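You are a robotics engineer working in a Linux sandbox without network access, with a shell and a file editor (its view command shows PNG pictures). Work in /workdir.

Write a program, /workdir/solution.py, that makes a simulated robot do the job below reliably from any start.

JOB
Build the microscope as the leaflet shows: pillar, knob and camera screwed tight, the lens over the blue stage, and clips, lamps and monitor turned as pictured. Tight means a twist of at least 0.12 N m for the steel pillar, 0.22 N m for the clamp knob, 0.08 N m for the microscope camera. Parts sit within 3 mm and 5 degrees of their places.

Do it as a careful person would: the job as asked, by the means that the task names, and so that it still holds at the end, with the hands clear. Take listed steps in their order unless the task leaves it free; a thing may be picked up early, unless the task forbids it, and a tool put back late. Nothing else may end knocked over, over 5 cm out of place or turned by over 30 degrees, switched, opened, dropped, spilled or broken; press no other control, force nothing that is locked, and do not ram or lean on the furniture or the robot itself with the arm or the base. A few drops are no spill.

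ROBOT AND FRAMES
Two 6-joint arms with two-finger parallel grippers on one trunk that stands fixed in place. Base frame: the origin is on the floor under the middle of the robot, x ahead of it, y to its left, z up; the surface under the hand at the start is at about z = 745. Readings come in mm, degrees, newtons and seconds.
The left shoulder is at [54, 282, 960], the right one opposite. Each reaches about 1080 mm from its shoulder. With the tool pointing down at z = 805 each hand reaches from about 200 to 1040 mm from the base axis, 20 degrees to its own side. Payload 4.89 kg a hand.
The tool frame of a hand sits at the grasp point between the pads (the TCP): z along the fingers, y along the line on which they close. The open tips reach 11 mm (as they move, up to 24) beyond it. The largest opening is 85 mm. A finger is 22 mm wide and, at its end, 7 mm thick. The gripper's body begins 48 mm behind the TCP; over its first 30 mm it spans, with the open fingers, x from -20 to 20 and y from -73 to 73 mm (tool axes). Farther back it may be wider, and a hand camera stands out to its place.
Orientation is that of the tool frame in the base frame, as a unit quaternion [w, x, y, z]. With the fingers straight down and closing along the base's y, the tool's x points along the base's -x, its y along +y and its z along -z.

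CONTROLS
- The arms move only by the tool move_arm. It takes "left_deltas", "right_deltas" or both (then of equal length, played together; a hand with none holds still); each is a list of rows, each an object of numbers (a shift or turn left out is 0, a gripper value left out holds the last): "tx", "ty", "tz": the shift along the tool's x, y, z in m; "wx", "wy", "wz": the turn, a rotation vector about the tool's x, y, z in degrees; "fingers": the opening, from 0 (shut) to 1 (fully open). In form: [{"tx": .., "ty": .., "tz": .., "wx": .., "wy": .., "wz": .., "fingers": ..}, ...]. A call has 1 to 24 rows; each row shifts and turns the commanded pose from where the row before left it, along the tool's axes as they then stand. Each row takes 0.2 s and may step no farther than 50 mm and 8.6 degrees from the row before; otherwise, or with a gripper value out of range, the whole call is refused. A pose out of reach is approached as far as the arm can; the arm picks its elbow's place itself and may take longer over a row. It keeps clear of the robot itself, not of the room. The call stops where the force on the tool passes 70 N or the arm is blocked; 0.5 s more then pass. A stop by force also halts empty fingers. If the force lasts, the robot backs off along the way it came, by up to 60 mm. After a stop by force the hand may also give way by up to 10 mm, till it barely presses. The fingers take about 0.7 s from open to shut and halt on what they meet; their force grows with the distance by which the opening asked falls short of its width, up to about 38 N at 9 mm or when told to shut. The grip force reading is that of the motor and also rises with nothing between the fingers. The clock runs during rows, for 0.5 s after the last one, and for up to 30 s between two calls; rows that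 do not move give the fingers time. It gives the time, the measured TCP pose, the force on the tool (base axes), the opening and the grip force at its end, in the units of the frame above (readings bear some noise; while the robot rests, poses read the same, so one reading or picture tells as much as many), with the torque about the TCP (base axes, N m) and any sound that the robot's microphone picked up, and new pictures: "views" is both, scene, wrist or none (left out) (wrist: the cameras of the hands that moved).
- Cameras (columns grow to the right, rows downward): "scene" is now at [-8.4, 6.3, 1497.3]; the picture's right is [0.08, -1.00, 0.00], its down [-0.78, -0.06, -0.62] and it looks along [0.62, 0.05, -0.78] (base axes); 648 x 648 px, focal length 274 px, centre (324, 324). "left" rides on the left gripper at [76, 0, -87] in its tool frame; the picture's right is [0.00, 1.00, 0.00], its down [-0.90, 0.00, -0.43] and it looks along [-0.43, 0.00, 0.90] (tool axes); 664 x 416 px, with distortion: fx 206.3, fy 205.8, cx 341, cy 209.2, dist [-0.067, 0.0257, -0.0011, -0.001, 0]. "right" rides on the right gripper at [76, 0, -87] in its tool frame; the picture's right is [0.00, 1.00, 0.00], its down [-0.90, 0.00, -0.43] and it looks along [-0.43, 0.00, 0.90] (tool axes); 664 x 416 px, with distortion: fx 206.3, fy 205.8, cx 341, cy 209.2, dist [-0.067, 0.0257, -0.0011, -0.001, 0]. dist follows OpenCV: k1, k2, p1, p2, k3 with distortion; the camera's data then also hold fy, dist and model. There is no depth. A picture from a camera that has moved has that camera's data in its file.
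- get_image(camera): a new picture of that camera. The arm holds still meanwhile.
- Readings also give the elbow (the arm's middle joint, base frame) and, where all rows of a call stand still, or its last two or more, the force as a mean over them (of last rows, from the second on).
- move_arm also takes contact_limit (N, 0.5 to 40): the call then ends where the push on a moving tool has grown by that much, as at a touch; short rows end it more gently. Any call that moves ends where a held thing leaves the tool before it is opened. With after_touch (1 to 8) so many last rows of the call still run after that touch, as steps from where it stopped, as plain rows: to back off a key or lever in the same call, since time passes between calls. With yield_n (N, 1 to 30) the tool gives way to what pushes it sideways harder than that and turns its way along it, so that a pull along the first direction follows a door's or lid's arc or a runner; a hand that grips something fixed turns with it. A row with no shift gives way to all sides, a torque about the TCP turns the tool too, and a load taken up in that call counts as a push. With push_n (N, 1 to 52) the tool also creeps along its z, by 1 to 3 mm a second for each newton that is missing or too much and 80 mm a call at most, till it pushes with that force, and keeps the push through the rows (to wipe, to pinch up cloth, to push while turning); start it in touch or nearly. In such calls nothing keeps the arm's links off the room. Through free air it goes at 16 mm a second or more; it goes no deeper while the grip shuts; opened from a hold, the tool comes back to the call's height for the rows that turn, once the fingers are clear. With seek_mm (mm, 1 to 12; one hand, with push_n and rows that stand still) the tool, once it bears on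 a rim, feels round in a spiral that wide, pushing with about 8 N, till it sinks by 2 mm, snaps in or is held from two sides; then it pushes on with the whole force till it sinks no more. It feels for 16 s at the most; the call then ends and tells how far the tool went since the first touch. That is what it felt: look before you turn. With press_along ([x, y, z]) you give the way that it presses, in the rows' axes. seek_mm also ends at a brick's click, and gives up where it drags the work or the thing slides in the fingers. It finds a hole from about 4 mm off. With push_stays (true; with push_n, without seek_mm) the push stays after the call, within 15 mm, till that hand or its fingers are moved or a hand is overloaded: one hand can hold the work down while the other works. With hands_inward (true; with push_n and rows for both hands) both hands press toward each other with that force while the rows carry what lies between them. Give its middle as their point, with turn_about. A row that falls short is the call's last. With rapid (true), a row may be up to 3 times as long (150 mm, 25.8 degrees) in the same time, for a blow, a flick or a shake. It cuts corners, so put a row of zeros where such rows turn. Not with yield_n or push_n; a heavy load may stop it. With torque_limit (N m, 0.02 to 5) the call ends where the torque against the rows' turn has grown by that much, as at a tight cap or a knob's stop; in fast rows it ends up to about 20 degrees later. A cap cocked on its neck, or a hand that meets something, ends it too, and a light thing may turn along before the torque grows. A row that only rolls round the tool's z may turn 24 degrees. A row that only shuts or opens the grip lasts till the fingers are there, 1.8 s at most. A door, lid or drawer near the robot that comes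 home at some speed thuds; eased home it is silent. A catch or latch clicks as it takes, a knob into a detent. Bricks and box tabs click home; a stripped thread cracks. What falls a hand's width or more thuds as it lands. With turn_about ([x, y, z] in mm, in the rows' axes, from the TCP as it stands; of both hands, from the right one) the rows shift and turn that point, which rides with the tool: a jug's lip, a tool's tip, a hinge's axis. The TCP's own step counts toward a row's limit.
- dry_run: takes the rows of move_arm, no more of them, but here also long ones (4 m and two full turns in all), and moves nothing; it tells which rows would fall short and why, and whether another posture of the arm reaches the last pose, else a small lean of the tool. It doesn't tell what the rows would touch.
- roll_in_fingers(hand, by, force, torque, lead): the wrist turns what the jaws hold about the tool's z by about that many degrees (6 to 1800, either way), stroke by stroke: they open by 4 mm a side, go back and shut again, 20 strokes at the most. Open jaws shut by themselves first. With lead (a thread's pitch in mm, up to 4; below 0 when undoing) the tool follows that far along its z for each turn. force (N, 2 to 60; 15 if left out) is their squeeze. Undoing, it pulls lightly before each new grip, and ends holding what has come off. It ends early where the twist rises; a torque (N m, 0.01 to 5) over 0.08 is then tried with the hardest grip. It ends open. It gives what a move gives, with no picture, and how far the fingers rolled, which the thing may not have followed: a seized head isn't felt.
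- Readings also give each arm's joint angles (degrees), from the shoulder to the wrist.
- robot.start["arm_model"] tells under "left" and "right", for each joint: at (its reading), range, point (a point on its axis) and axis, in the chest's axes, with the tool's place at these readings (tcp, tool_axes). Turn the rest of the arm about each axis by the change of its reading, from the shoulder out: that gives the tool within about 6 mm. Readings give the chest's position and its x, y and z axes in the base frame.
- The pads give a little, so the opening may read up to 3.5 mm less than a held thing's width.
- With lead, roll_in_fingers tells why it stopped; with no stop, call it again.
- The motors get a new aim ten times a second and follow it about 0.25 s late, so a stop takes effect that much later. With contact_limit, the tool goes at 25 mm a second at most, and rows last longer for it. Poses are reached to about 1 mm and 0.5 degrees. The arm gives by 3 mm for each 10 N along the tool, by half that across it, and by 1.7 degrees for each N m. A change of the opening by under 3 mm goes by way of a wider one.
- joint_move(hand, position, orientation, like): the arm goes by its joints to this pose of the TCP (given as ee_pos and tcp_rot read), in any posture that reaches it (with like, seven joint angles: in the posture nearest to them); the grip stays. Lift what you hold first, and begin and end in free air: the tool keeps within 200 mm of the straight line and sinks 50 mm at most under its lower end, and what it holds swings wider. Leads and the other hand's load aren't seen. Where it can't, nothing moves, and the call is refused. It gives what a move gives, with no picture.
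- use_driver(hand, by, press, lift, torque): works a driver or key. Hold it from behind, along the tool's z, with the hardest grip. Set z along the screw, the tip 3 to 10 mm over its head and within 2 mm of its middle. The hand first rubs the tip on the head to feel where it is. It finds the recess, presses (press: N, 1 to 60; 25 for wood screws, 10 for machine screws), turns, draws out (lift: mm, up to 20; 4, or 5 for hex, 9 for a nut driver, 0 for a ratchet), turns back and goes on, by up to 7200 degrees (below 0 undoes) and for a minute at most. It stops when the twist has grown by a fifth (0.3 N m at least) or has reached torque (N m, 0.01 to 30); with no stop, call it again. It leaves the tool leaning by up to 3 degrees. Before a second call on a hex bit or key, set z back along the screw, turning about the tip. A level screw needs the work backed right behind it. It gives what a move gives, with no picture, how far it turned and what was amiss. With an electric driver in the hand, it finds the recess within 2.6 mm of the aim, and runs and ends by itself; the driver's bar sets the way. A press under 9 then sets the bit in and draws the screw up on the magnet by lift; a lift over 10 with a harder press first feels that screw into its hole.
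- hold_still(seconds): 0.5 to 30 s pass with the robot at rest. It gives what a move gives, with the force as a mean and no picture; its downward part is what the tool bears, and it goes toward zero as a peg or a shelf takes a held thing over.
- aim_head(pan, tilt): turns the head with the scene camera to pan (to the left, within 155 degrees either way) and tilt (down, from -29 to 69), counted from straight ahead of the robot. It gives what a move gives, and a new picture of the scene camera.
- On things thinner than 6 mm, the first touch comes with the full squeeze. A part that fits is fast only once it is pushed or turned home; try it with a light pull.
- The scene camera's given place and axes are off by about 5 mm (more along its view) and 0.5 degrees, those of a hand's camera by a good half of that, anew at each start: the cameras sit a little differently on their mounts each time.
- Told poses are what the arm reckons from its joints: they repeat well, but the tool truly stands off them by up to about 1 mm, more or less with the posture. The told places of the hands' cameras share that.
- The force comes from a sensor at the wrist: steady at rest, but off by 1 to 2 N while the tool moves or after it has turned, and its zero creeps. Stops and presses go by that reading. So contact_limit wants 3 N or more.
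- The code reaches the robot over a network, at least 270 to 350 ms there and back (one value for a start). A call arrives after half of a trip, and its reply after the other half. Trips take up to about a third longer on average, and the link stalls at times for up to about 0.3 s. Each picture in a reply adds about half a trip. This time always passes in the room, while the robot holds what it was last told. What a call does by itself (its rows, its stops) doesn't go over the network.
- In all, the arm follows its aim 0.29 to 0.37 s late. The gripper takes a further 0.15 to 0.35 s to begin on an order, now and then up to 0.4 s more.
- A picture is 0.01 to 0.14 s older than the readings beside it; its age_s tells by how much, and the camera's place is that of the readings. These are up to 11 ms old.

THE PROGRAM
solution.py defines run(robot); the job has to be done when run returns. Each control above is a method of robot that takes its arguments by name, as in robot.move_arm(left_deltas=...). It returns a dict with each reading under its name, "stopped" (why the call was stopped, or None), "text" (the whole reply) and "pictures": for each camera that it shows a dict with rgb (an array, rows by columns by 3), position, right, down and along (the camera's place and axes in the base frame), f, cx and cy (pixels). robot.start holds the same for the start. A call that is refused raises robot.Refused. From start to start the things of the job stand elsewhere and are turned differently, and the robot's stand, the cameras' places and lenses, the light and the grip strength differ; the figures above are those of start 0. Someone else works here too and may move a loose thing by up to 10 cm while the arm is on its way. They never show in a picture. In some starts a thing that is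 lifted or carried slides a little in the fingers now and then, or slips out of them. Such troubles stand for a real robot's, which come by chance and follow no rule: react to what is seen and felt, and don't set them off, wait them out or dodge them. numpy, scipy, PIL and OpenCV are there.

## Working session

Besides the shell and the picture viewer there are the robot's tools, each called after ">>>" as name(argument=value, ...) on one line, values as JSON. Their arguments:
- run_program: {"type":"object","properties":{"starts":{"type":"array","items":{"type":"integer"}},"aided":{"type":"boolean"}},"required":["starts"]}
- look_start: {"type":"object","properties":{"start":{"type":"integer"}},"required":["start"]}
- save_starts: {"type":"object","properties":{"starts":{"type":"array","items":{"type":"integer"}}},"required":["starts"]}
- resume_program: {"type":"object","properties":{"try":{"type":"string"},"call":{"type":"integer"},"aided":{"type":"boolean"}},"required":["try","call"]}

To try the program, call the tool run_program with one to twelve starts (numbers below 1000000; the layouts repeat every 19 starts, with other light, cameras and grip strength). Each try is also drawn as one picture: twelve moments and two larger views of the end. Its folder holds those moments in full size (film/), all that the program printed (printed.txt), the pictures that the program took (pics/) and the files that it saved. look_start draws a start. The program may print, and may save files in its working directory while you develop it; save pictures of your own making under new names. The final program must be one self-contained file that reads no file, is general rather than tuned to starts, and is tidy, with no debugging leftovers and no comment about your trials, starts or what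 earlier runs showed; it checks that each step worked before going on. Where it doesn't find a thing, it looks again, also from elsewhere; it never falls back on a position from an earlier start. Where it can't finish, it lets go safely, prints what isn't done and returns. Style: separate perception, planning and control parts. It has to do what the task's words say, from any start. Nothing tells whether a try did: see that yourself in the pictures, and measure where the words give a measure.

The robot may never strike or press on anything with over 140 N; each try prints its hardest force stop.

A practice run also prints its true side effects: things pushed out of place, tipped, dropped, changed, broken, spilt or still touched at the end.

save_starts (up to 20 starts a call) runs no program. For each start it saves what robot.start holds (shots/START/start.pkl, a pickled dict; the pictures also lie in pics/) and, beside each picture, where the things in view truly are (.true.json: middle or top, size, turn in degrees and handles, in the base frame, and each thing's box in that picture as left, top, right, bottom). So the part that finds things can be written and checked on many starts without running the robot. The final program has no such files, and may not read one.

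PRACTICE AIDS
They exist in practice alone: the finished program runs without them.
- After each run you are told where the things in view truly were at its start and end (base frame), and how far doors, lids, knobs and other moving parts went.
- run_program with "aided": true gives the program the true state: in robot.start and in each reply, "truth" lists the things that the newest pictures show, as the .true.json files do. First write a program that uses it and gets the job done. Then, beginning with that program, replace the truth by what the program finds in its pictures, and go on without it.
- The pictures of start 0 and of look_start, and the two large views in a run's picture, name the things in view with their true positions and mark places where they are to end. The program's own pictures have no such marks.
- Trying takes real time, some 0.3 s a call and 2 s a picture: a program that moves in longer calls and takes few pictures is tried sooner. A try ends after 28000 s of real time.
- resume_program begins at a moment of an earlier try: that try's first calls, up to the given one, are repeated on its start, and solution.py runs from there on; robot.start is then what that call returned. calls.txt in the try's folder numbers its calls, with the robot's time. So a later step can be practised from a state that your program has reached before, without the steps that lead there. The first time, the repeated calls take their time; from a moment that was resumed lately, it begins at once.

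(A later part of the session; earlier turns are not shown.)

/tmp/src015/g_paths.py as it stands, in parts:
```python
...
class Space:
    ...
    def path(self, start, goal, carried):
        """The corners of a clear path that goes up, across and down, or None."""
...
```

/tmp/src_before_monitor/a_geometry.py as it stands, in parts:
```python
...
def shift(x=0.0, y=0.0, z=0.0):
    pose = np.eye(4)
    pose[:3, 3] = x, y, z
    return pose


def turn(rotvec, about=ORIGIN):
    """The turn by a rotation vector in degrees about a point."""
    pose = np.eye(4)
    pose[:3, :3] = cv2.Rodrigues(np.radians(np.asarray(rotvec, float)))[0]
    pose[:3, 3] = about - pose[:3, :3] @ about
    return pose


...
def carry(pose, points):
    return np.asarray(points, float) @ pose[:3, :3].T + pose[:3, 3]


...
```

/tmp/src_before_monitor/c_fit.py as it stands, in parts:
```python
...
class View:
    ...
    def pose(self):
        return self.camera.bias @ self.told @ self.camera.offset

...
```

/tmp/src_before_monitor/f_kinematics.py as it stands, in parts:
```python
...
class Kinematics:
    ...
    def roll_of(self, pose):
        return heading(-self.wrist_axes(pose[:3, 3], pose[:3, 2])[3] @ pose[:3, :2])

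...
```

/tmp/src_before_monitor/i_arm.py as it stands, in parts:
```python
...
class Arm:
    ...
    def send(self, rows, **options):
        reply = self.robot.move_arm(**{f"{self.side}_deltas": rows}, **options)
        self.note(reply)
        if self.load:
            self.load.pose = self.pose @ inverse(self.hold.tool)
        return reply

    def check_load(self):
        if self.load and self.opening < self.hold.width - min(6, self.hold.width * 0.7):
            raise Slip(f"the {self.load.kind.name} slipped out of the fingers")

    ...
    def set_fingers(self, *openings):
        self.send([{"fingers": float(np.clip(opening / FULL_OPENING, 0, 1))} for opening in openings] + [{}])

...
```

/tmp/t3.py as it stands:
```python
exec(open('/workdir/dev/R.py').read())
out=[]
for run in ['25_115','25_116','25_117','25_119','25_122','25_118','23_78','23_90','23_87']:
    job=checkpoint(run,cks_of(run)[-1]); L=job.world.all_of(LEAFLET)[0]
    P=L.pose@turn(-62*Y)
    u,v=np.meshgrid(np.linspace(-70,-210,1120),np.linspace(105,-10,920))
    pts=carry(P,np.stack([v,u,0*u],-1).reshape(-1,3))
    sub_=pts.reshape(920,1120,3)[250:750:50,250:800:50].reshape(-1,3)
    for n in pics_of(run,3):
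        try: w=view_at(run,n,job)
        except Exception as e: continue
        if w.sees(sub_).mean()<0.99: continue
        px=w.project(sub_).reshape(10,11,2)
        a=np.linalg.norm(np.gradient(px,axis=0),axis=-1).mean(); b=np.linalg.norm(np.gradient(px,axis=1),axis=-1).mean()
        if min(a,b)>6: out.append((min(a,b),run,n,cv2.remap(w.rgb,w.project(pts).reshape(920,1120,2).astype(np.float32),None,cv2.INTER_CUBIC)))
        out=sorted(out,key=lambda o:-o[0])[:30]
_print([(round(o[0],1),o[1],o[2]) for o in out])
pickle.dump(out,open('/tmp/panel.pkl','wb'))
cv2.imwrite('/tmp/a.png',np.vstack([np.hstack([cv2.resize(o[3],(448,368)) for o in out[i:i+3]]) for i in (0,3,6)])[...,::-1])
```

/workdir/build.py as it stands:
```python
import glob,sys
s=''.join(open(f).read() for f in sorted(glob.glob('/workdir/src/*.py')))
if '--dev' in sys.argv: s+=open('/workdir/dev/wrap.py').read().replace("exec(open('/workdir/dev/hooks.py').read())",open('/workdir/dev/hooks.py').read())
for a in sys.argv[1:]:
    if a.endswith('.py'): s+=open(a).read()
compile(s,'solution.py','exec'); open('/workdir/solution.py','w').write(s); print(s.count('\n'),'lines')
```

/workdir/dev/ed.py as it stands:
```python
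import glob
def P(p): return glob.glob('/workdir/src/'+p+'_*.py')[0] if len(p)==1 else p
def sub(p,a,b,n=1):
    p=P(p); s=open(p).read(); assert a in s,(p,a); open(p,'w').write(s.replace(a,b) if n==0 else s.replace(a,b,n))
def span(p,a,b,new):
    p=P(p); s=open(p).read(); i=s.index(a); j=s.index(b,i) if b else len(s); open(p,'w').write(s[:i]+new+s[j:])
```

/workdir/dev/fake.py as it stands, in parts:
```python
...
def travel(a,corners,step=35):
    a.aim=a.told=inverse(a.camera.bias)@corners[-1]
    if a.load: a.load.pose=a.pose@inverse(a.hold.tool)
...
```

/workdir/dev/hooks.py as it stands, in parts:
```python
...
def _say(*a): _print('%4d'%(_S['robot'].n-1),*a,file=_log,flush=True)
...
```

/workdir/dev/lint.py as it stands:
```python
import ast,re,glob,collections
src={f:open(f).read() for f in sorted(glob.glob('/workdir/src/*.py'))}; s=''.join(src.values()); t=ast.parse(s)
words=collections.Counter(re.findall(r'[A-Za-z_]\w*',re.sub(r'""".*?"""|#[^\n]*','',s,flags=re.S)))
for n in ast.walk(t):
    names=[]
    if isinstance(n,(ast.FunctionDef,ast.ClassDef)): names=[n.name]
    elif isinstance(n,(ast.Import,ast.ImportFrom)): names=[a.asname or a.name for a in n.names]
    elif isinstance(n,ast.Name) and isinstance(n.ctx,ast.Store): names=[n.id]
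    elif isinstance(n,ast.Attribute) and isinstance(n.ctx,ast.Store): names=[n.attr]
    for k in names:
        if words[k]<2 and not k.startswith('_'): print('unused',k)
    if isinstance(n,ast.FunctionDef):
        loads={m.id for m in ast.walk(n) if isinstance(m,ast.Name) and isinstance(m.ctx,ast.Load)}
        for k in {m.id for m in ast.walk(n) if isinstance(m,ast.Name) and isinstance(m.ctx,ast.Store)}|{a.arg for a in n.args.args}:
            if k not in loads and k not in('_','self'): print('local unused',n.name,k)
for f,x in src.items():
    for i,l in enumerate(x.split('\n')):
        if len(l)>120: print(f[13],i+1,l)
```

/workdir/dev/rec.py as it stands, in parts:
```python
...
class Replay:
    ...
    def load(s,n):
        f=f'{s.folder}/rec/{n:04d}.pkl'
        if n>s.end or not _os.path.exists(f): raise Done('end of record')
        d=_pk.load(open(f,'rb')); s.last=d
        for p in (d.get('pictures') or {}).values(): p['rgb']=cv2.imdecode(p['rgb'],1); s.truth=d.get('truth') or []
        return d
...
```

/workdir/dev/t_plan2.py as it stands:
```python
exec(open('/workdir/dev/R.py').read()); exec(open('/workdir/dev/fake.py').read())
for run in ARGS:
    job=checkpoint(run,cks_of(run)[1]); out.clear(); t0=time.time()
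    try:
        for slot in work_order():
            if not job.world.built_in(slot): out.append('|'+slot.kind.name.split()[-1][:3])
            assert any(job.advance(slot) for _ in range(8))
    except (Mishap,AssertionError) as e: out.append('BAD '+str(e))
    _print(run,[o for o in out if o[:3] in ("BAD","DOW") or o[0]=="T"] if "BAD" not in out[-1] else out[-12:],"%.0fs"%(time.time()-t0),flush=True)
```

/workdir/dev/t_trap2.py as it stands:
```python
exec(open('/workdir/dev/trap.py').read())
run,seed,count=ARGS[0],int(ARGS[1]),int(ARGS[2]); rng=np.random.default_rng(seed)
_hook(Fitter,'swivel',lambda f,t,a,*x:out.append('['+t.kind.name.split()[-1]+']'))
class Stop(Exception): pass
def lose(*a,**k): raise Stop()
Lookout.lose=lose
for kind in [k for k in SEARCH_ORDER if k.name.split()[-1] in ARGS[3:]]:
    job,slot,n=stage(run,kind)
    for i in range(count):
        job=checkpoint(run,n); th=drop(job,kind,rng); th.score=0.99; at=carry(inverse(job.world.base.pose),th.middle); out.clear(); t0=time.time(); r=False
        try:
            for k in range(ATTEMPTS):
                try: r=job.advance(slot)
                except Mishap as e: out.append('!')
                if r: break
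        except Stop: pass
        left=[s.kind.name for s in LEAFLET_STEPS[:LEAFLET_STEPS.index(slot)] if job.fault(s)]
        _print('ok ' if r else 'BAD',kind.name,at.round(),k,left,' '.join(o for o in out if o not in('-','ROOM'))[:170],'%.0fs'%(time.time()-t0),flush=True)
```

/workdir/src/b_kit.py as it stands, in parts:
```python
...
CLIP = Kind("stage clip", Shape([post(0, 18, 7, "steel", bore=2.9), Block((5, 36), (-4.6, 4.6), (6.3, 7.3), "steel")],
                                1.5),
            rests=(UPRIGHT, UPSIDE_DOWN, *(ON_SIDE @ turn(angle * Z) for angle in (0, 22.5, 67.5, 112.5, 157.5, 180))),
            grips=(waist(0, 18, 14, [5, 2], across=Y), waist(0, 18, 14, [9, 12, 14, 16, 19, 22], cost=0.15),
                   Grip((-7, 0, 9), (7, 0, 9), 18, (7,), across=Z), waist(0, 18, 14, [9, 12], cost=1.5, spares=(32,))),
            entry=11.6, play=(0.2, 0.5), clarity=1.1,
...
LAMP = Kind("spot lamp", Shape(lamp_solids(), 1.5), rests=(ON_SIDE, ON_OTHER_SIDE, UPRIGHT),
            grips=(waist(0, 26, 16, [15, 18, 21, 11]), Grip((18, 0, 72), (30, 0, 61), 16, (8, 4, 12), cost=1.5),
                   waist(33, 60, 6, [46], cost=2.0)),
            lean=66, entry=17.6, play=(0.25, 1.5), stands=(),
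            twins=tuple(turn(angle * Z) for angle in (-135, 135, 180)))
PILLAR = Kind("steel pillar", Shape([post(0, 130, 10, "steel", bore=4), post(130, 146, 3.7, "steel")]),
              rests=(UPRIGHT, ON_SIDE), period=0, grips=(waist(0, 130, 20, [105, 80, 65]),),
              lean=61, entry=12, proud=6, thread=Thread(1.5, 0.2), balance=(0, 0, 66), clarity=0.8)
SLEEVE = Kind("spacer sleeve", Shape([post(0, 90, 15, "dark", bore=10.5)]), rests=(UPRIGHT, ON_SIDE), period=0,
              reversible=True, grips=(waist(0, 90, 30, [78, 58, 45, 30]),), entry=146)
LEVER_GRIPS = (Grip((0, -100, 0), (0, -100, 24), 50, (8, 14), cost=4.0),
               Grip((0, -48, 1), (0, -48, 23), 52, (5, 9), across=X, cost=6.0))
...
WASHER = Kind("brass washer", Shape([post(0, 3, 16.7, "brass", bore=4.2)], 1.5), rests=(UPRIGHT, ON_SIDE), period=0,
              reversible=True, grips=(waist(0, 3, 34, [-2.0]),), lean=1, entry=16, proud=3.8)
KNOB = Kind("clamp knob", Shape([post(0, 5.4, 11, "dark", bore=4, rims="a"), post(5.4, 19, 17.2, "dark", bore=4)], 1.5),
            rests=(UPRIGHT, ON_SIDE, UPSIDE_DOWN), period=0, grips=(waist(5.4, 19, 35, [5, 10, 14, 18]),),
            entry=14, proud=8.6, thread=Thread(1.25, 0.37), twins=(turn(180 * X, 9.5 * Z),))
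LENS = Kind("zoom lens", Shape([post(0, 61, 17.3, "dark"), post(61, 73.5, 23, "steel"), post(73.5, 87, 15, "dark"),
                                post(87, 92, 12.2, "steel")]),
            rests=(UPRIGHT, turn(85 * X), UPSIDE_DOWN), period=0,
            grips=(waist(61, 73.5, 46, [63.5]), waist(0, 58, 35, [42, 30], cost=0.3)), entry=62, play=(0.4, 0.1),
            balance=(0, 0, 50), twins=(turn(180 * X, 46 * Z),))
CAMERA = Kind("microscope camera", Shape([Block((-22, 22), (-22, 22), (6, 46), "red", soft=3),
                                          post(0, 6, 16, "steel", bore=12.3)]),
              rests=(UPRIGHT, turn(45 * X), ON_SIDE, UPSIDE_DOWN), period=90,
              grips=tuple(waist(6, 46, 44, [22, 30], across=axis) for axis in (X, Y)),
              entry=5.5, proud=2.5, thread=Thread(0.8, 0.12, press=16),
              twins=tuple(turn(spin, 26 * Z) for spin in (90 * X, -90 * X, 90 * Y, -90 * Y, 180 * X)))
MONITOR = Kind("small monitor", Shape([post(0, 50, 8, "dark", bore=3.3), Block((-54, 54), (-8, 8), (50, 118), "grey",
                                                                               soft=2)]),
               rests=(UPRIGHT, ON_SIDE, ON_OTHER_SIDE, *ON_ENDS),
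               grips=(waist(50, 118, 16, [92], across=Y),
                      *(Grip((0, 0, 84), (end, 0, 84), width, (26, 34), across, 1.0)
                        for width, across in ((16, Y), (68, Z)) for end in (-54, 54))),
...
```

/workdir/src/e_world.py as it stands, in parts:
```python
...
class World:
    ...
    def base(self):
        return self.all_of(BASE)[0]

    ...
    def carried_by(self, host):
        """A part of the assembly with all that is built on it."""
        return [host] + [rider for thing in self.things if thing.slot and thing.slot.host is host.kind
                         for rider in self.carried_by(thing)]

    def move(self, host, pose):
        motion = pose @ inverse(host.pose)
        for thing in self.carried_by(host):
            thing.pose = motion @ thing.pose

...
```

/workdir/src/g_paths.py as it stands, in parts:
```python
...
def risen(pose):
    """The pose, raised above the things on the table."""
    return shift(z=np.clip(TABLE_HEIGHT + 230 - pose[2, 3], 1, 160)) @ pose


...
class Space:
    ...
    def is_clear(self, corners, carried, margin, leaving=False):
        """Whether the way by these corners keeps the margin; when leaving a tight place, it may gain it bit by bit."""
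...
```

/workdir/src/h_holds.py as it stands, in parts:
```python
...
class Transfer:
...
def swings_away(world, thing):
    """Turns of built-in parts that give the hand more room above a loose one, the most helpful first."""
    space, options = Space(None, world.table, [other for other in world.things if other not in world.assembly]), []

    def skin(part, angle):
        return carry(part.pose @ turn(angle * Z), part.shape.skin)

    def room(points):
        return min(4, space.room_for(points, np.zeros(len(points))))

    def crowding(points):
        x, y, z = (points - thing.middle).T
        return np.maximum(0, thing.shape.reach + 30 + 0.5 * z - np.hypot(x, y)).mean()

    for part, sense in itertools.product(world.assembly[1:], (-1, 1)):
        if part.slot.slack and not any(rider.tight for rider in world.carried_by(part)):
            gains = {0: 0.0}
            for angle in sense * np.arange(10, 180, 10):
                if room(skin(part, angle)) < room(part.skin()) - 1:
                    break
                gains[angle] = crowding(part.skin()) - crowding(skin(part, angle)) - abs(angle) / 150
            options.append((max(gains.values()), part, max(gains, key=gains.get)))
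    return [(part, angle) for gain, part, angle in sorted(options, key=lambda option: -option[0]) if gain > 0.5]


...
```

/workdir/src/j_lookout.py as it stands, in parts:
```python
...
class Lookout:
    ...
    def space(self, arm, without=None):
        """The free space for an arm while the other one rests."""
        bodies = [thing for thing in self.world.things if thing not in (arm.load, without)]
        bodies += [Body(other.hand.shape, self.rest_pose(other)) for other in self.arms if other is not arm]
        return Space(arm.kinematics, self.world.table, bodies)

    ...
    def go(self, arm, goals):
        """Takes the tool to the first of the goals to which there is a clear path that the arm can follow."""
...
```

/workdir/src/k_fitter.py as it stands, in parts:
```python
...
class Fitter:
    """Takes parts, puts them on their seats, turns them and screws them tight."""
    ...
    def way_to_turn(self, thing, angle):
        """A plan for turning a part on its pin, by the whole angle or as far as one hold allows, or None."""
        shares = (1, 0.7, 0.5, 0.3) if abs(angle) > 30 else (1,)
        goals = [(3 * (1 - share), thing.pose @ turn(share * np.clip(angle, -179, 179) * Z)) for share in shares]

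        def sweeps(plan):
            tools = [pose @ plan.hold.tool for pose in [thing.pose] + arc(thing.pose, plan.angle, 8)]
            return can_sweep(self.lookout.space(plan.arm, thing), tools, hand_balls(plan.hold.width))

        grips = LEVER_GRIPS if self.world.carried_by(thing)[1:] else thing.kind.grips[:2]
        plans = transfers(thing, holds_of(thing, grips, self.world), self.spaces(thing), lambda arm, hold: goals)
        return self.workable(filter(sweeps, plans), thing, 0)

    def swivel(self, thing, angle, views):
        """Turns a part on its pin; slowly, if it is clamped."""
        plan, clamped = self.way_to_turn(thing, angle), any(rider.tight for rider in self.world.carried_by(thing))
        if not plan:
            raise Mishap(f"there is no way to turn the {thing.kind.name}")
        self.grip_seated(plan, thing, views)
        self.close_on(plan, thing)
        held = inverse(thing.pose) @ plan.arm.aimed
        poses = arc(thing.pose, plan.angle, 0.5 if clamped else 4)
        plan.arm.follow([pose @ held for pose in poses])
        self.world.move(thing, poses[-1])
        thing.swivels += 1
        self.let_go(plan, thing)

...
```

```bash
cd /workdir && export OMP_NUM_THREADS=1 && cat > /tmp/ed3.py <<'EOF'
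import sys; sys.path.insert(0,'/workdir/dev')
from ed import *
sub('e','''    def move(self, host, pose):''','''    def is_clamped(self, thing):
        return any(rider.tight for rider in self.carried_by(thing))

    def move(self, host, pose):''')
sub('h','not any(rider.tight for rider in world.carried_by(part))','not world.is_clamped(part)')
sub('k','grips = LEVER_GRIPS if self.world.carried_by(thing)[1:] else','grips = LEVER_GRIPS if self.world.is_clamped(thing) else')
sub('k','''        plan, clamped = self.way_to_turn(thing, angle), any(rider.tight for rider in self.world.carried_by(thing))
''','''        plan = self.way_to_turn(thing, angle)
''')
sub('k','0.5 if clamped else 4','0.5 if self.world.is_clamped(thing) else 4')
EOF
python3 /tmp/ed3.py
cat > dev/e6.py <<'EOF'

# practice only: lets go of chosen parts over chosen places of the base
_SPOTS={200:[(WASHER,-40,74)],201:[(WASHER,36,58),(CAMERA,-50,20)],202:[(KNOB,-42,40)],203:[(WASHER,-34,50),(LENS,-60,90)],
        204:[(CLIP,30,45),(KNOB,36,62)],205:[(LAMP,10,40),(CAMERA,-42,66)],206:[(SLEEVE,-10,50),(WASHER,48,24)],207:[(PILLAR,0,50),(MONITOR,60,30)]}
try: _no=int(_os.getcwd().split('start')[-1])
except ValueError: _no=0
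_spots=list(_SPOTS.get(_no,[])); _put_on=Fitter.put_on
def _xput_on(f,plan,slot):
    arm=plan.arm
    for spot in [s for s in _spots if s[0] is slot.kind][:1]:
        _spots.remove(spot); sp=f.lookout.space(arm); at=carry(f.world.base.pose,(spot[1],spot[2],19))
        tools=[shift(*at)@shift(z=h)@turn(y*Z)@shift(*-plan.leave.pose[:3,3])@plan.leave.pose@arm.hold.tool for h in range(10,330,10) for y in range(0,360,30)]
        f.lookout.go(arm,(t for t in tools if abs(arm.kinematics.roll_of(t))<150 and sp.room(t,arm.carried)>3 and sp.is_clear([t,risen(t)],arm.carried,3)))
        _say('!! DROP',arm.load.kind.name,arm.load.middle)
        arm.set_fingers(arm.hold.width+4); arm.send([{}]*2); arm.travel([shift(z=60)@arm.aimed]); arm.set_fingers(arm.hold.width-12); arm.send([{}]*2); arm.check_load()
    return _put_on(f,plan,slot)
Fitter.put_on=_xput_on
EOF
cd /tmp/w && (timeout 400 python3 /workdir/dev/t_plan2.py 25_116 26_124 > /tmp/o1.txt 2>&1 & (sed 's/^run,seed,count.*/exec(open("\/workdir\/dev\/e6.py").read()); Arm.send=lambda *a,**k:0; _spots=[(WASHER,-40,74)]; &/' /workdir/dev/t_trap2.py > /tmp/t3.py; timeout 400 python3 /tmp/t3.py 25_116 1 3 washer > /tmp/o2.txt 2>&1); wait); cut -c1-330 /tmp/o1.txt /tmp/o2.txt; cd /workdir; python3 build.py && python3 dev/lint.py; python3 build.py --dev dev/e6.py
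```

```text
25_116 ['DOWN90'] 26s
26_124 ['DOWN90', 'T60'] 30s
ok  brass washer [-33. -39.  20.] 3 [] r0/0.8 r25/3.7 DOWN0 r0/0.8 ! 7s
ok  brass washer [42. 46. 21.] 7 [] r0/0.8 l0/0.8 ! r0/0.8 l0/0.8 ! r0/0.8 l0/0.8 ! l0/0.1 [arm] T-170 l0/0.1 r0/0.8 l0/0.8 l0/0.8 r55/5.5 DOWN0 r0/0.8 [arm] T170 l0/0.1 41s
ok  brass washer [ 14. -21.  26.] 2 [] r0/0.8 r30/2.2 DOWN30 r0/0.8 7s
2674 lines
unused run
2799 lines
```

>>> run_program(starts=[141,144,200,201,202,203,204,205,206,207], aided=true)

```text
start 141: the program ran to its end; ended at 3181 s after 1048 calls; force stops 0; side effects: none; picture: runs/036_start141/film.png
truly, at the start (base frame, mm): microscope base middle [585.0, -19.0, 764.0], turned -96.0 degrees; stage plate middle [557.0, 271.0, 766.0], turned -91.0 degrees; stage clip middle [542.0, 89.0, 765.0], turned 179.0 degrees; spot lamp middle [483.0, 329.0, 758.0], turned -153.0 degrees; stage clip middle [883.0, 182.0, 754.0], turned 123.0 degrees; spot lamp middle [656.0, 318.0, 759.0], turned -4.0 degrees; spacer sleeve middle [754.0, -82.0, 790.0], turned -177.0 degrees; focus arm middle [809.0, -432.0, 779.0], turned -145.0 degrees; brass washer middle [555.0, 166.0, 764.0], turned -91.0 degrees; zoom lens middle [488.0, -212.0, 791.0], turned -155.0 degrees; small monitor middle [758.0, 222.0, 814.0], turned -91.0 degrees; steel pillar middle [799.0, -242.0, 828.0], turned -92.0 degrees; clamp knob middle [631.0, -193.0, 760.0], turned -153.0 degrees; microscope camera middle [609.0, -263.0, 778.0], turned 11.0 degrees; peg board middle [648.0, 214.0, 759.0], turned -91.0 degrees; parts board middle [699.0, -324.0, 756.0], turned -92.0 degrees
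truly, at the end (base frame, mm): microscope base middle [585.0, -19.0, 764.0], turned -96.0 degrees; stage plate middle [561.0, -17.0, 767.0], turned -121.0 degrees; stage clip middle [557.0, -54.0, 773.0], turned 83.0 degrees; spot lamp middle [598.0, -74.0, 803.0], turned 121.0 degrees; stage clip middle [565.0, 21.0, 773.0], turned -95.0 degrees; spot lamp middle [610.0, 32.0, 803.0], turned -132.0 degrees; spacer sleeve middle [660.0, -27.0, 817.0], turned -166.0 degrees; focus arm middle [606.0, -52.0, 882.0], turned -96.0 degrees; brass washer middle [661.0, -28.0, 903.0], turned -103.0 degrees; zoom lens middle [562.0, -16.0, 870.0], turned -176.0 degrees; small monitor middle [653.0, -105.0, 935.0], turned -96.0 degrees; clamp knob middle [660.0, -27.0, 914.0], turned -168.0 degrees; microscope camera middle [562.0, -16.0, 935.0], turned 9.0 degrees; peg board middle [648.0, 214.0, 759.0], turned -91.0 degrees; parts board middle [699.0, -324.0, 756.0], turned -92.0 degrees
The steel pillar is tight at 0.20 N m.
The clamp knob is tight at 0.37 N m.
The microscope camera is tight at 0.18 N m.
END calls 1049 pictures 188 real 2619 cpu 300 mem 302

start 144: the program ran to its end; ended at 3596 s after 1266 calls; force stops 0; side effects: none; picture: runs/036_start144/film.png
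truly, at the start (base frame, mm): microscope base middle [540.0, -24.0, 764.0], turned -106.0 degrees; stage plate middle [440.0, 345.0, 766.0], turned -95.0 degrees; stage clip middle [585.0, 118.0, 754.0], turned -19.0 degrees; spot lamp middle [334.0, 366.0, 753.0], turned -2.0 degrees; stage clip middle [392.0, 133.0, 754.0], turned 122.0 degrees; spot lamp middle [534.0, 332.0, 763.0], turned -123.0 degrees; spacer sleeve middle [761.0, -301.0, 759.0], turned -91.0 degrees; focus arm middle [515.0, -333.0, 775.0], turned -91.0 degrees; brass washer middle [430.0, 240.0, 764.0], turned -95.0 degrees; zoom lens middle [764.0, -412.0, 766.0], turned -111.0 degrees; small monitor middle [637.0, 281.0, 814.0], turned -95.0 degrees; steel pillar middle [660.0, -206.0, 828.0], turned -91.0 degrees; clamp knob middle [353.0, -276.0, 754.0], turned 58.0 degrees; microscope camera middle [630.0, -280.0, 778.0], turned -161.0 degrees; parts board middle [560.0, -289.0, 756.0], turned -91.0 degrees; peg board middle [527.0, 281.0, 759.0], turned -95.0 degrees
truly, at the end (base frame, mm): microscope base middle [540.0, -24.0, 764.0], turned -106.0 degrees; stage plate middle [511.0, -4.0, 770.0], turned -154.0 degrees; stage clip middle [527.0, 19.0, 775.0], turned -105.0 degrees; spot lamp middle [543.0, -82.0, 803.0], turned 114.0 degrees; stage clip middle [506.0, -54.0, 773.0], turned 74.0 degrees; spot lamp middle [573.0, 22.0, 803.0], turned -142.0 degrees; spacer sleeve middle [613.0, -45.0, 817.0], turned -94.0 degrees; focus arm middle [555.0, -61.0, 881.0], turned -105.0 degrees; brass washer middle [614.0, -45.0, 903.0], turned -122.0 degrees; zoom lens middle [517.0, -19.0, 870.0], turned -70.0 degrees; small monitor middle [593.0, -120.0, 935.0], turned -105.0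 degrees; clamp knob middle [613.0, -45.0, 914.0], turned 41.0 degrees; microscope camera middle [517.0, -19.0, 934.0], turned -164.0 degrees; peg board middle [527.0, 281.0, 759.0], turned -95.0 degrees; parts board middle [560.0, -289.0, 756.0], turned -91.0 degrees
The steel pillar is tight at 0.20 N m.
The clamp knob is tight at 0.37 N m.
The microscope camera is tight at 0.16 N m.
END calls 1267 pictures 223 real 2915 cpu 276 mem 301

start 200: the program ran to its end; ended at 3702 s after 1238 calls; force stops 0; side effects: none; picture: runs/036_start200/film.png
truly, at the start (base frame, mm): microscope base middle [461.0, -31.0, 764.0], turned -90.0 degrees; stage plate middle [421.0, 330.0, 766.0], turned -99.0 degrees; stage clip middle [318.0, 256.0, 754.0], turned 122.0 degrees; spot lamp middle [466.0, 188.0, 763.0], turned 19.0 degrees; stage clip middle [556.0, 121.0, 756.0], turned -94.0 degrees; spot lamp middle [621.0, 333.0, 764.0], turned 171.0 degrees; spacer sleeve middle [387.0, -154.0, 790.0], turned -149.0 degrees; focus arm middle [462.0, -444.0, 775.0], turned 149.0 degrees; brass washer middle [405.0, 226.0, 764.0], turned -99.0 degrees; zoom lens middle [759.0, -346.0, 791.0], turned -33.0 degrees; small monitor middle [614.0, 254.0, 814.0], turned -99.0 degrees; steel pillar middle [560.0, -240.0, 828.0], turned -90.0 degrees; clamp knob middle [680.0, -323.0, 754.0], turned 104.0 degrees; microscope camera middle [277.0, -257.0, 768.0], turned -113.0 degrees; parts board middle [463.0, -325.0, 756.0], turned -90.0 degrees; microscope leaflet middle [769.0, -50.0, 878.0], turned -90.0 degrees
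truly, at the end (base frame, mm): microscope base middle [461.0, -31.0, 764.0], turned -90.0 degrees; stage plate middle [438.0, -32.0, 767.0], turned -138.0 degrees; stage clip middle [438.0, -69.0, 773.0], turned 91.0 degrees; spot lamp middle [480.0, 23.0, 803.0], turned -127.0 degrees; stage clip middle [437.0, 6.0, 773.0], turned -90.0 degrees; spot lamp middle [480.0, -85.0, 803.0], turned 128.0 degrees; spacer sleeve middle [537.0, -31.0, 817.0], turned -153.0 degrees; focus arm middle [486.0, -62.0, 882.0], turned -90.0 degrees; brass washer middle [538.0, -31.0, 903.0], turned -108.0 degrees; zoom lens middle [438.0, -31.0, 870.0], turned -59.0 degrees; small monitor middle [538.0, -109.0, 935.0], turned -90.0 degrees; clamp knob middle [537.0, -31.0, 914.0], turned 88.0 degrees; microscope camera middle [438.0, -32.0, 935.0], turned -146.0 degrees; peg board middle [504.0, 261.0, 759.0], turned -99.0 degrees; parts board middle [463.0, -325.0, 756.0], turned -90.0 degrees
The steel pillar is tight at 0.20 N m.
The clamp knob is tight at 0.37 N m.
The microscope camera is tight at 0.16 N m.
The microscope camera is tight at 0.18 N m.
END calls 1239 pictures 229 real 3023 cpu 309 mem 321

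start 201: the program ran to its end; ended at 4084 s after 1447 calls; force stops 0; side effects: none; picture: runs/036_start201/film.png
truly, at the start (base frame, mm): microscope base middle [540.0, -24.0, 764.0], turned -106.0 degrees; stage plate middle [440.0, 345.0, 766.0], turned -95.0 degrees; stage clip middle [585.0, 118.0, 754.0], turned -19.0 degrees; spot lamp middle [334.0, 366.0, 753.0], turned -2.0 degrees; stage clip middle [392.0, 133.0, 754.0], turned 122.0 degrees; spot lamp middle [534.0, 332.0, 763.0], turned -123.0 degrees; spacer sleeve middle [761.0, -301.0, 759.0], turned -91.0 degrees; focus arm middle [515.0, -333.0, 775.0], turned -91.0 degrees; brass washer middle [430.0, 241.0, 764.0], turned -95.0 degrees; zoom lens middle [764.0, -412.0, 766.0], turned -111.0 degrees; small monitor middle [637.0, 281.0, 814.0], turned -95.0 degrees; steel pillar middle [660.0, -206.0, 828.0], turned -91.0 degrees; clamp knob middle [354.0, -276.0, 754.0], turned 58.0 degrees; microscope camera middle [630.0, -280.0, 778.0], turned -161.0 degrees; parts board middle [560.0, -289.0, 756.0], turned -91.0 degrees; peg board middle [527.0, 282.0, 759.0], turned -95.0 degrees
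truly, at the end (base frame, mm): microscope base middle [540.0, -25.0, 764.0], turned -106.0 degrees; stage plate middle [517.0, -18.0, 767.0], turned -132.0 degrees; stage clip middle [507.0, -54.0, 773.0], turned 74.0 degrees; spot lamp middle [543.0, -82.0, 803.0], turned 111.0 degrees; stage clip middle [527.0, 18.0, 773.0], turned -106.0 degrees; spot lamp middle [573.0, 22.0, 803.0], turned -147.0 degrees; spacer sleeve middle [613.0, -46.0, 817.0], turned -107.0 degrees; focus arm middle [555.0, -60.0, 882.0], turned -106.0 degrees; brass washer middle [614.0, -46.0, 903.0], turned -69.0 degrees; zoom lens middle [518.0, -18.0, 870.0], turned -18.0 degrees; small monitor middle [592.0, -121.0, 935.0], turned -106.0 degrees; clamp knob middle [613.0, -46.0, 914.0], turned 52.0 degrees; microscope camera middle [518.0, -18.0, 935.0], turned -76.0 degrees; peg board middle [527.0, 282.0, 759.0], turned -95.0 degrees; parts board middle [560.0, -289.0, 756.0], turned -91.0 degrees
The steel pillar is tight at 0.20 N m.
The clamp knob is tight at 0.37 N m.
The microscope camera is tight at 0.16 N m.
END calls 1448 pictures 249 real 3211 cpu 357 mem 309

start 202: the program ran to its end; ended at 3193 s after 1064 calls; force stops 0; side effects: none; picture: runs/036_start202/film.png
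truly, at the start (base frame, mm): microscope base middle [503.0, 40.0, 764.0], turned -1.0 degrees; stage plate middle [347.0, 365.0, 766.0], turned -94.0 degrees; stage clip middle [326.0, 109.0, 754.0], turned -72.0 degrees; spot lamp middle [346.0, 466.0, 753.0], turned 32.0 degrees; stage clip middle [502.0, 505.0, 754.0], turned 123.0 degrees; spot lamp middle [431.0, 445.0, 760.0], turned 171.0 degrees; spacer sleeve middle [296.0, -97.0, 790.0], turned -21.0 degrees; focus arm middle [408.0, -270.0, 775.0], turned -19.0 degrees; brass washer middle [340.0, 261.0, 764.0], turned -94.0 degrees; zoom lens middle [599.0, -260.0, 801.0], turned 144.0 degrees; small monitor middle [545.0, 308.0, 814.0], turned -94.0 degrees; steel pillar middle [569.0, -137.0, 828.0], turned -92.0 degrees; clamp knob middle [420.0, -419.0, 754.0], turned -141.0 degrees; microscope camera middle [479.0, -108.0, 778.0], turned -86.0 degrees; parts board middle [469.0, -219.0, 756.0], turned -92.0 degrees; peg board middle [435.0, 305.0, 759.0], turned -94.0 degrees
truly, at the end (base frame, mm): microscope base middle [503.0, 40.0, 764.0], turned -1.0 degrees; stage plate middle [503.0, 16.0, 767.0], turned -150.0 degrees; stage clip middle [465.0, 17.0, 773.0], turned -1.0 degrees; spot lamp middle [450.0, 60.0, 803.0], turned -38.0 degrees; stage clip middle [541.0, 15.0, 773.0], turned 178.0 degrees; spot lamp middle [558.0, 57.0, 803.0], turned -143.0 degrees; spacer sleeve middle [505.0, 115.0, 817.0], turned -22.0 degrees; focus arm middle [534.0, 63.0, 881.0], turned -2.0 degrees; brass washer middle [506.0, 116.0, 903.0], turned -106.0 degrees; zoom lens middle [502.0, 17.0, 870.0], turned 135.0 degrees; small monitor middle [584.0, 113.0, 935.0], turned -2.0 degrees; clamp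 knob middle [505.0, 116.0, 914.0], turned -66.0 degrees; microscope camera middle [502.0, 16.0, 934.0], turned -104.0 degrees; parts board middle [469.0, -219.0, 756.0], turned -92.0 degrees; peg board middle [435.0, 305.0, 759.0], turned -94.0 degrees
The steel pillar is tight at 0.20 N m.
The clamp knob is tight at 0.37 N m.
The microscope camera is tight at 0.18 N m.
END calls 1065 pictures 194 real 2737 cpu 293 mem 301

start 203: the program ran to its end; ended at 3007 s after 1078 calls; force stops 0; side effects: none; picture: runs/036_start203/film.png
truly, at the start (base frame, mm): microscope base middle [531.0, 15.0, 764.0], turned 112.0 degrees; stage plate middle [480.0, 339.0, 766.0], turned -97.0 degrees; stage clip middle [554.0, 391.0, 764.0], turned 54.0 degrees; spot lamp middle [701.0, 68.0, 753.0], turned -9.0 degrees; stage clip middle [625.0, 197.0, 764.0], turned -57.0 degrees; spot lamp middle [733.0, 299.0, 755.0], turned 114.0 degrees; spacer sleeve middle [697.0, -42.0, 790.0], turned -45.0 degrees; focus arm middle [532.0, -377.0, 775.0], turned -16.0 degrees; brass washer middle [468.0, 234.0, 764.0], turned -97.0 degrees; zoom lens middle [406.0, -216.0, 791.0], turned 55.0 degrees; small monitor middle [676.0, 270.0, 814.0], turned -97.0 degrees; steel pillar middle [697.0, -205.0, 828.0], turned -87.0 degrees; clamp knob middle [693.0, -307.0, 764.0], turned 15.0 degrees; microscope camera middle [790.0, -379.0, 767.0], turned 89.0 degrees; peg board middle [566.0, 273.0, 759.0], turned -97.0 degrees; parts board middle [604.0, -295.0, 756.0], turned -87.0 degrees
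truly, at the end (base frame, mm): microscope base middle [531.0, 15.0, 764.0], turned 112.0 degrees; stage plate middle [554.0, 24.0, 767.0], turned -134.0 degrees; stage clip middle [568.0, 199.0, 764.0], turned -67.0 degrees; spot lamp middle [537.0, -69.0, 803.0], turned -61.0 degrees; stage clip middle [569.0, -219.0, 764.0], turned 88.0 degrees; spot lamp middle [493.0, 58.0, 803.0], turned -30.0 degrees; spacer sleeve middle [460.0, -13.0, 817.0], turned -38.0 degrees; focus arm middle [404.0, 7.0, 881.0], turned -139.0 degrees; brass washer middle [519.0, -32.0, 765.0], turned -5.0 degrees; zoom lens middle [406.0, -216.0, 791.0], turned 55.0 degrees; small monitor middle [676.0, 270.0, 814.0], turned -97.0 degrees; steel pillar middle [460.0, -13.0, 845.0], turned -54.0 degrees; clamp knob middle [694.0, -307.0, 764.0], turned 15.0 degrees; microscope camera middle [790.0, -379.0, 767.0], turned 89.0 degrees; peg board middle [566.0, 273.0, 759.0], turned -97.0 degrees; parts board middle [604.0, -295.0, 756.0], turned -87.0 degrees
The steel pillar is tight at 0.20 N m.
Not done: the stage clip is not in its place.
END calls 1079 pictures 209 real 2879 cpu 561 mem 326

start 204: the program ran to its end; ended at 2938 s after 961 calls; force stops 0; side effects: none; picture: runs/036_start204/film.png
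truly, at the start (base frame, mm): microscope base middle [513.0, -77.0, 764.0], turned 173.0 degrees; stage plate middle [370.0, 270.0, 766.0], turned -90.0 degrees; stage clip middle [466.0, 88.0, 756.0], turned 77.0 degrees; spot lamp middle [281.0, 95.0, 753.0], turned -100.0 degrees; stage clip middle [711.0, 238.0, 754.0], turned -115.0 degrees; spot lamp middle [482.0, 169.0, 763.0], turned 41.0 degrees; spacer sleeve middle [359.0, -221.0, 800.0], turned -59.0 degrees; focus arm middle [395.0, -427.0, 775.0], turned -143.0 degrees; brass washer middle [370.0, 165.0, 764.0], turned -90.0 degrees; zoom lens middle [648.0, -385.0, 791.0], turned 28.0 degrees; small monitor middle [572.0, 225.0, 814.0], turned -90.0 degrees; steel pillar middle [560.0, -240.0, 828.0], turned -90.0 degrees; clamp knob middle [331.0, 19.0, 754.0], turned 62.0 degrees; microscope camera middle [328.0, -97.0, 768.0], turned -86.0 degrees; parts board middle [463.0, -325.0, 756.0], turned -90.0 degrees; peg board middle [462.0, 215.0, 759.0], turned -90.0 degrees
truly, at the end (base frame, mm): microscope base middle [513.0, -78.0, 764.0], turned 173.0 degrees; stage plate middle [515.0, -53.0, 767.0], turned -127.0 degrees; stage clip middle [478.0, -48.0, 773.0], turned -7.0 degrees; spot lamp middle [457.0, -89.0, 803.0], turned 30.0 degrees; stage clip middle [553.0, -58.0, 773.0], turned 173.0 degrees; spot lamp middle [564.0, -103.0, 803.0], turned 134.0 degrees; spacer sleeve middle [503.0, -153.0, 817.0], turned -59.0 degrees; focus arm middle [480.0, -98.0, 881.0], turned 173.0 degrees; brass washer middle [503.0, -153.0, 903.0], turned -120.0 degrees; zoom lens middle [516.0, -55.0, 870.0], turned 34.0 degrees; small monitor middle [426.0, -143.0, 935.0], turned 172.0 degrees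; steel pillar middle [503.0, -153.0, 845.0], turned -74.0 degrees; clamp knob middle [503.0, -153.0, 914.0], turned -79.0 degrees; microscope camera middle [516.0, -54.0, 934.0], turned -125.0 degrees; parts board middle [463.0, -325.0, 756.0], turned -90.0 degrees; peg board middle [462.0, 215.0, 759.0], turned -90.0 degrees
The steel pillar is tight at 0.20 N m.
The clamp knob is tight at 0.37 N m.
The microscope camera is tight at 0.15 N m.
END calls 962 pictures 174 real 2452 cpu 233 mem 309

start 205: the program ran to its end; ended at 5601 s after 1845 calls; force stops 0; side effects: none; picture: runs/036_start205/film.png
truly, at the start (base frame, mm): microscope base middle [590.0, -25.0, 764.0], turned -85.0 degrees; stage plate middle [475.0, 366.0, 766.0], turned -95.0 degrees; stage clip middle [591.0, 355.0, 764.0], turned 1.0 degrees; spot lamp middle [587.0, 164.0, 760.0], turned -10.0 degrees; stage clip middle [618.0, 233.0, 764.0], turned 31.0 degrees; spot lamp middle [580.0, 275.0, 763.0], turned 161.0 degrees; spacer sleeve middle [795.0, -258.0, 790.0], turned -130.0 degrees; focus arm middle [474.0, -316.0, 775.0], turned 137.0 degrees; brass washer middle [466.0, 261.0, 764.0], turned -95.0 degrees; zoom lens middle [612.0, -383.0, 801.0], turned 18.0 degrees; small monitor middle [672.0, 305.0, 814.0], turned -95.0 degrees; steel pillar middle [626.0, -197.0, 828.0], turned -92.0 degrees; clamp knob middle [495.0, 134.0, 754.0], turned -62.0 degrees; microscope camera middle [423.0, -4.0, 768.0], turned -36.0 degrees; peg board middle [562.0, 304.0, 759.0], turned -95.0 degrees; microscope leaflet middle [854.0, 32.0, 878.0], turned -94.0 degrees
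truly, at the end (base frame, mm): microscope base middle [590.0, -25.0, 764.0], turned -85.0 degrees; stage plate middle [566.0, -27.0, 767.0], turned -142.0 degrees; stage clip middle [570.0, -64.0, 773.0], turned 93.0 degrees; spot lamp middle [603.0, 31.0, 803.0], turned -125.0 degrees; stage clip middle [563.0, 10.0, 773.0], turned -83.0 degrees; spot lamp middle [613.0, -77.0, 803.0], turned 134.0 degrees; spacer sleeve middle [665.0, -18.0, 817.0], turned -114.0 degrees; focus arm middle [616.0, -53.0, 881.0], turned -85.0 degrees; brass washer middle [666.0, -18.0, 903.0], turned -120.0 degrees; zoom lens middle [566.0, -26.0, 870.0], turned 25.0 degrees; small monitor middle [673.0, -96.0, 935.0], turned -85.0 degrees; steel pillar middle [665.0, -18.0, 845.0], turned -82.0 degrees; clamp knob middle [665.0, -18.0, 914.0], turned -100.0 degrees; microscope camera middle [566.0, -26.0, 934.0], turned 81.0 degrees; peg board middle [562.0, 304.0, 759.0], turned -95.0 degrees; parts board middle [526.0, -279.0, 756.0], turned -92.0 degrees
The steel pillar is tight at 0.20 N m.
The clamp knob is tight at 0.37 N m.
The microscope camera is tight at 0.16 N m.
END calls 1846 pictures 353 real 4981 cpu 1344 mem 305

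start 206: the program ran to its end; ended at 2987 s after 1024 calls; force stops 0; side effects: none; picture: runs/036_start206/film.png
truly, at the start (base frame, mm): microscope base middle [623.0, 3.0, 764.0], turned 88.0 degrees; stage plate middle [464.0, 366.0, 766.0], turned -93.0 degrees; stage clip middle [510.0, 454.0, 754.0], turned -26.0 degrees; spot lamp middle [575.0, 201.0, 759.0], turned 31.0 degrees; stage clip middle [482.0, 99.0, 754.0], turned -62.0 degrees; spot lamp middle [401.0, 176.0, 759.0], turned -45.0 degrees; spacer sleeve middle [740.0, -233.0, 790.0], turned 124.0 degrees; focus arm middle [565.0, -228.0, 775.0], turned -91.0 degrees; brass washer middle [459.0, 261.0, 764.0], turned -93.0 degrees; zoom lens middle [820.0, -297.0, 791.0], turned 52.0 degrees; small monitor middle [663.0, 311.0, 814.0], turned -93.0 degrees; steel pillar middle [660.0, -140.0, 828.0], turned -90.0 degrees; clamp knob middle [427.0, 87.0, 754.0], turned -11.0 degrees; microscope camera middle [662.0, -410.0, 768.0], turned -127.0 degrees; peg board middle [554.0, 307.0, 759.0], turned -93.0 degrees; parts board middle [563.0, -225.0, 756.0], turned -90.0 degrees
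truly, at the end (base frame, mm): microscope base middle [623.0, 3.0, 764.0], turned 88.0 degrees; stage plate middle [647.0, 1.0, 767.0], turned -134.0 degrees; stage clip middle [649.0, 40.0, 773.0], turned -90.0 degrees; spot lamp middle [602.0, -51.0, 803.0], turned 50.0 degrees; stage clip middle [646.0, -36.0, 773.0], turned 88.0 degrees; spot lamp middle [607.0, 58.0, 803.0], turned -52.0 degrees; spacer sleeve middle [547.0, 6.0, 817.0], turned 154.0 degrees; focus arm middle [601.0, 34.0, 881.0], turned 87.0 degrees; brass washer middle [547.0, 6.0, 903.0], turned -163.0 degrees; zoom lens middle [647.0, 1.0, 870.0], turned 49.0 degrees; small monitor middle [551.0, 85.0, 935.0], turned 87.0 degrees; clamp knob middle [547.0, 6.0, 914.0], turned -38.0 degrees; microscope camera middle [647.0, 1.0, 934.0], turned -121.0 degrees; parts board middle [563.0, -225.0, 756.0], turned -90.0 degrees; peg board middle [554.0, 307.0, 759.0], turned -93.0 degrees
The steel pillar is tight at 0.20 N m.
The clamp knob is tight at 0.37 N m.
The microscope camera is tight at 0.12 N m.
END calls 1025 pictures 183 real 2453 cpu 233 mem 295

start 207: the program ran to its end; ended at 4958 s after 1680 calls; force stops 0; side effects: none; picture: runs/036_start207/film.png
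truly, at the start (base frame, mm): microscope base middle [617.0, -25.0, 764.0], turned -1.0 degrees; stage plate middle [470.0, 270.0, 766.0], turned -90.0 degrees; stage clip middle [725.0, 358.0, 754.0], turned 24.0 degrees; spot lamp middle [411.0, 242.0, 759.0], turned -131.0 degrees; stage clip middle [411.0, 12.0, 754.0], turned 140.0 degrees; spot lamp middle [542.0, 173.0, 763.0], turned -169.0 degrees; spacer sleeve middle [437.0, -245.0, 800.0], turned -60.0 degrees; focus arm middle [667.0, -517.0, 772.0], turned -8.0 degrees; brass washer middle [470.0, 165.0, 764.0], turned -90.0 degrees; zoom lens middle [634.0, -171.0, 791.0], turned 88.0 degrees; small monitor middle [672.0, 225.0, 814.0], turned -90.0 degrees; steel pillar middle [635.0, -282.0, 828.0], turned -94.0 degrees; clamp knob middle [454.0, -90.0, 754.0], turned 74.0 degrees; microscope camera middle [765.0, -378.0, 768.0], turned 37.0 degrees; peg board middle [563.0, 215.0, 759.0], turned -90.0 degrees; parts board middle [533.0, -360.0, 756.0], turned -94.0 degrees
truly, at the end (base frame, mm): microscope base middle [617.0, -25.0, 764.0], turned -1.0 degrees; stage plate middle [617.0, -49.0, 767.0], turned -109.0 degrees; stage clip middle [655.0, -50.0, 773.0], turned 179.0 degrees; spot lamp middle [672.0, -8.0, 803.0], turned -143.0 degrees; stage clip middle [579.0, -48.0, 773.0], turned -2.0 degrees; spot lamp middle [564.0, -5.0, 803.0], turned -40.0 degrees; spacer sleeve middle [620.0, 51.0, 817.0], turned -34.0 degrees; focus arm middle [648.0, -2.0, 882.0], turned -1.0 degrees; brass washer middle [619.0, 51.0, 903.0], turned -99.0 degrees; zoom lens middle [616.0, -48.0, 870.0], turned 74.0 degrees; small monitor middle [697.0, 49.0, 935.0], turned 178.0 degrees; clamp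 knob middle [619.0, 51.0, 914.0], turned 38.0 degrees; microscope camera middle [616.0, -49.0, 935.0], turned 45.0 degrees; parts board middle [533.0, -360.0, 756.0], turned -93.0 degrees; peg board middle [563.0, 215.0, 759.0], turned -90.0 degrees
The steel pillar is tight at 0.20 N m.
The clamp knob is tight at 0.37 N m.
The microscope camera is tight at 0.20 N m.
END calls 1681 pictures 326 real 4187 cpu 912 mem 294
```

```bash
cd /workdir && grep -n "stage plate" runs/036_start144/trace.txt | cut -c1-200 | head -30; echo; awk '$1>=70 && $1<=200' runs/036_start144/trace.txt | cut -c1-190 | head -80
```

```text
1:   2 ==  stage plate cpu1
9:  59 examine  stage plate sc0.76 tilt0 err[-1.3  0.3  0.3] truetilt0
11:  65 confirm  stage plate sc0.74 tilt0 err[-1.4  0.2  0.5] truetilt0 [-0.1 -0.1 0.2 0. -0. 0. ]
13:  74 !! Mishap: the stage plate slipped out of the fingers.
14:  79   MOVED stage plate [  75. -348.    4.] yaw -51.0 tilt 0 0
15:  83 seated  stage plate sc0.30 tilt0 err[  0.4 -14.9  -4.5] truetilt0 off seat [ 0. -0.4 -1.6 0. -0. 91.6]
28: 115   MOVED stage plate [-3.  0.  0.] yaw -4.0 tilt 0 0

  70 pinch 57 58.0 [0.1 0.  0. ]
  74 !! Mishap: the stage plate slipped out of the fingers.
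  79   MOVED stage plate [  75. -348.    4.] yaw -51.0 tilt 0 0
  83 seated  stage plate sc0.30 tilt0 err[  0.4 -14.9  -4.5] truetilt0 off seat [ 0. -0.4 -1.6 0. -0. 91.6]
  83 ==  stage clip cpu86
  90 examine  stage clip sc0.64 tilt0 err[-0.7 -0.2  0.4] truetilt0 dyaw-0.2
  92 plan left lean0 w14 costs 0.1 0.0 0.0 open 26 26 0.2s
  96 confirm  stage clip sc0.69 tilt0 err[-0.7 -0.3  0.6] truetilt0 dyaw-0.3 [ 0. -0. 0.2 -0. -0. -0.1]
 101 pinch 14 14.0 [-1.   0.6 -0.6]
 105   in hand 0.52 [-0.3 0. -0. 0. -0.1 -0.8]
 105   track base 0.61 [ 0.4 0.2 0.2 -0. 0. -0. ]
 107   in hand 0.72 [-0.2 -0. -0. -0. -0. 1.6]
 107   track base 0.62 [-0.4 0. 0.2 -0. 0. -0. ]
 109   touch 5.3 short [-0.7  2.3  1.9]
 110   SEEK [ 0.4  2.7 -5. ]
 110 lowered -1.2 force [-5.4 -4.7 10.3]
 115   MOVED stage plate [-3.  0.  0.] yaw -4.0 tilt 0 0
 119 seated  stage clip sc0.53 tilt2 err[-1.3  0.4  0.3] truetilt5 dyaw-0.0 off seat [ 0.3 0.1 1.8 -1.3 0.7 -14.3]
 119 swivel 15.0
 121 plan left lean0 w14 costs 0.1 0.0 0.0 open 26 26 0.1s
 125   track stage clip 0.61 [ 0.1 0.1 0. -0.8 0.3 0. ]
 130 pinch 14 14.0 [-0.1  0.3  0.3]
 136   MOVED stage clip [ 4. -1.  0.] yaw 17.0 tilt 5 5
 140 seated  stage clip sc0.57 tilt3 err[-1.3 -0.   0.6] truetilt5 dyaw-1.0 off seat [ 0.2 0. 1.5 -2.8 1.4 1.7]
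 140 ==  stage clip cpu91
 147 examine  stage clip sc0.65 tilt0 err[-1.6  0.5  0.2] truetilt0 dyaw-0.0
 149 plan left lean0 w14 costs 0.1 0.0 0.0 open 26 26 0.2s
 153 confirm  stage clip sc0.64 tilt0 err[-1.4  0.5  0.4] truetilt0 dyaw-0.2 [ 0.2 -0. 0.2 0. -0. -0.2]
 158 pinch 14 14.0 [ 0.  -0.3  0.1]
 162   in hand 0.65 [ 0.1 0. 0. -0.6 -2.3 6.8]
 162   track base 0.61 [-0.1 -0.1 -0. 0. 0. 0. ]
 164   in hand 0.57 [ 0.1 0. 0. -0. -0. 0.8]
 164   track base 0.58 [0.2 0.1 0.1 0. 0. 0. ]
 166   touch 1.5 short [-0.3  0.4  2.5]
 166 lowered -0.0 force [-0.3  0.4  2.5]
 179 seated  stage clip sc0.55 tilt0 err[-1.3 -0.3  0.1] truetilt0 dyaw-0.1 off seat [ 0.2 0.2 -0. -0.2 0.2 -0.3]
 179 ==  spot lamp cpu95
 189 examine  spot lamp sc0.57 tilt90 err[-0.3 -0.1  0.2] truetilt90
 191 plan left lean45 w16 costs 1.2 0.1 0.0 open 28 28 0.5s
 197 confirm  spot lamp sc0.63 tilt90 err[-0.4 -0.3  0.4] truetilt90 [-0.1 -0. 0.2 0. -0. 0.2]
```

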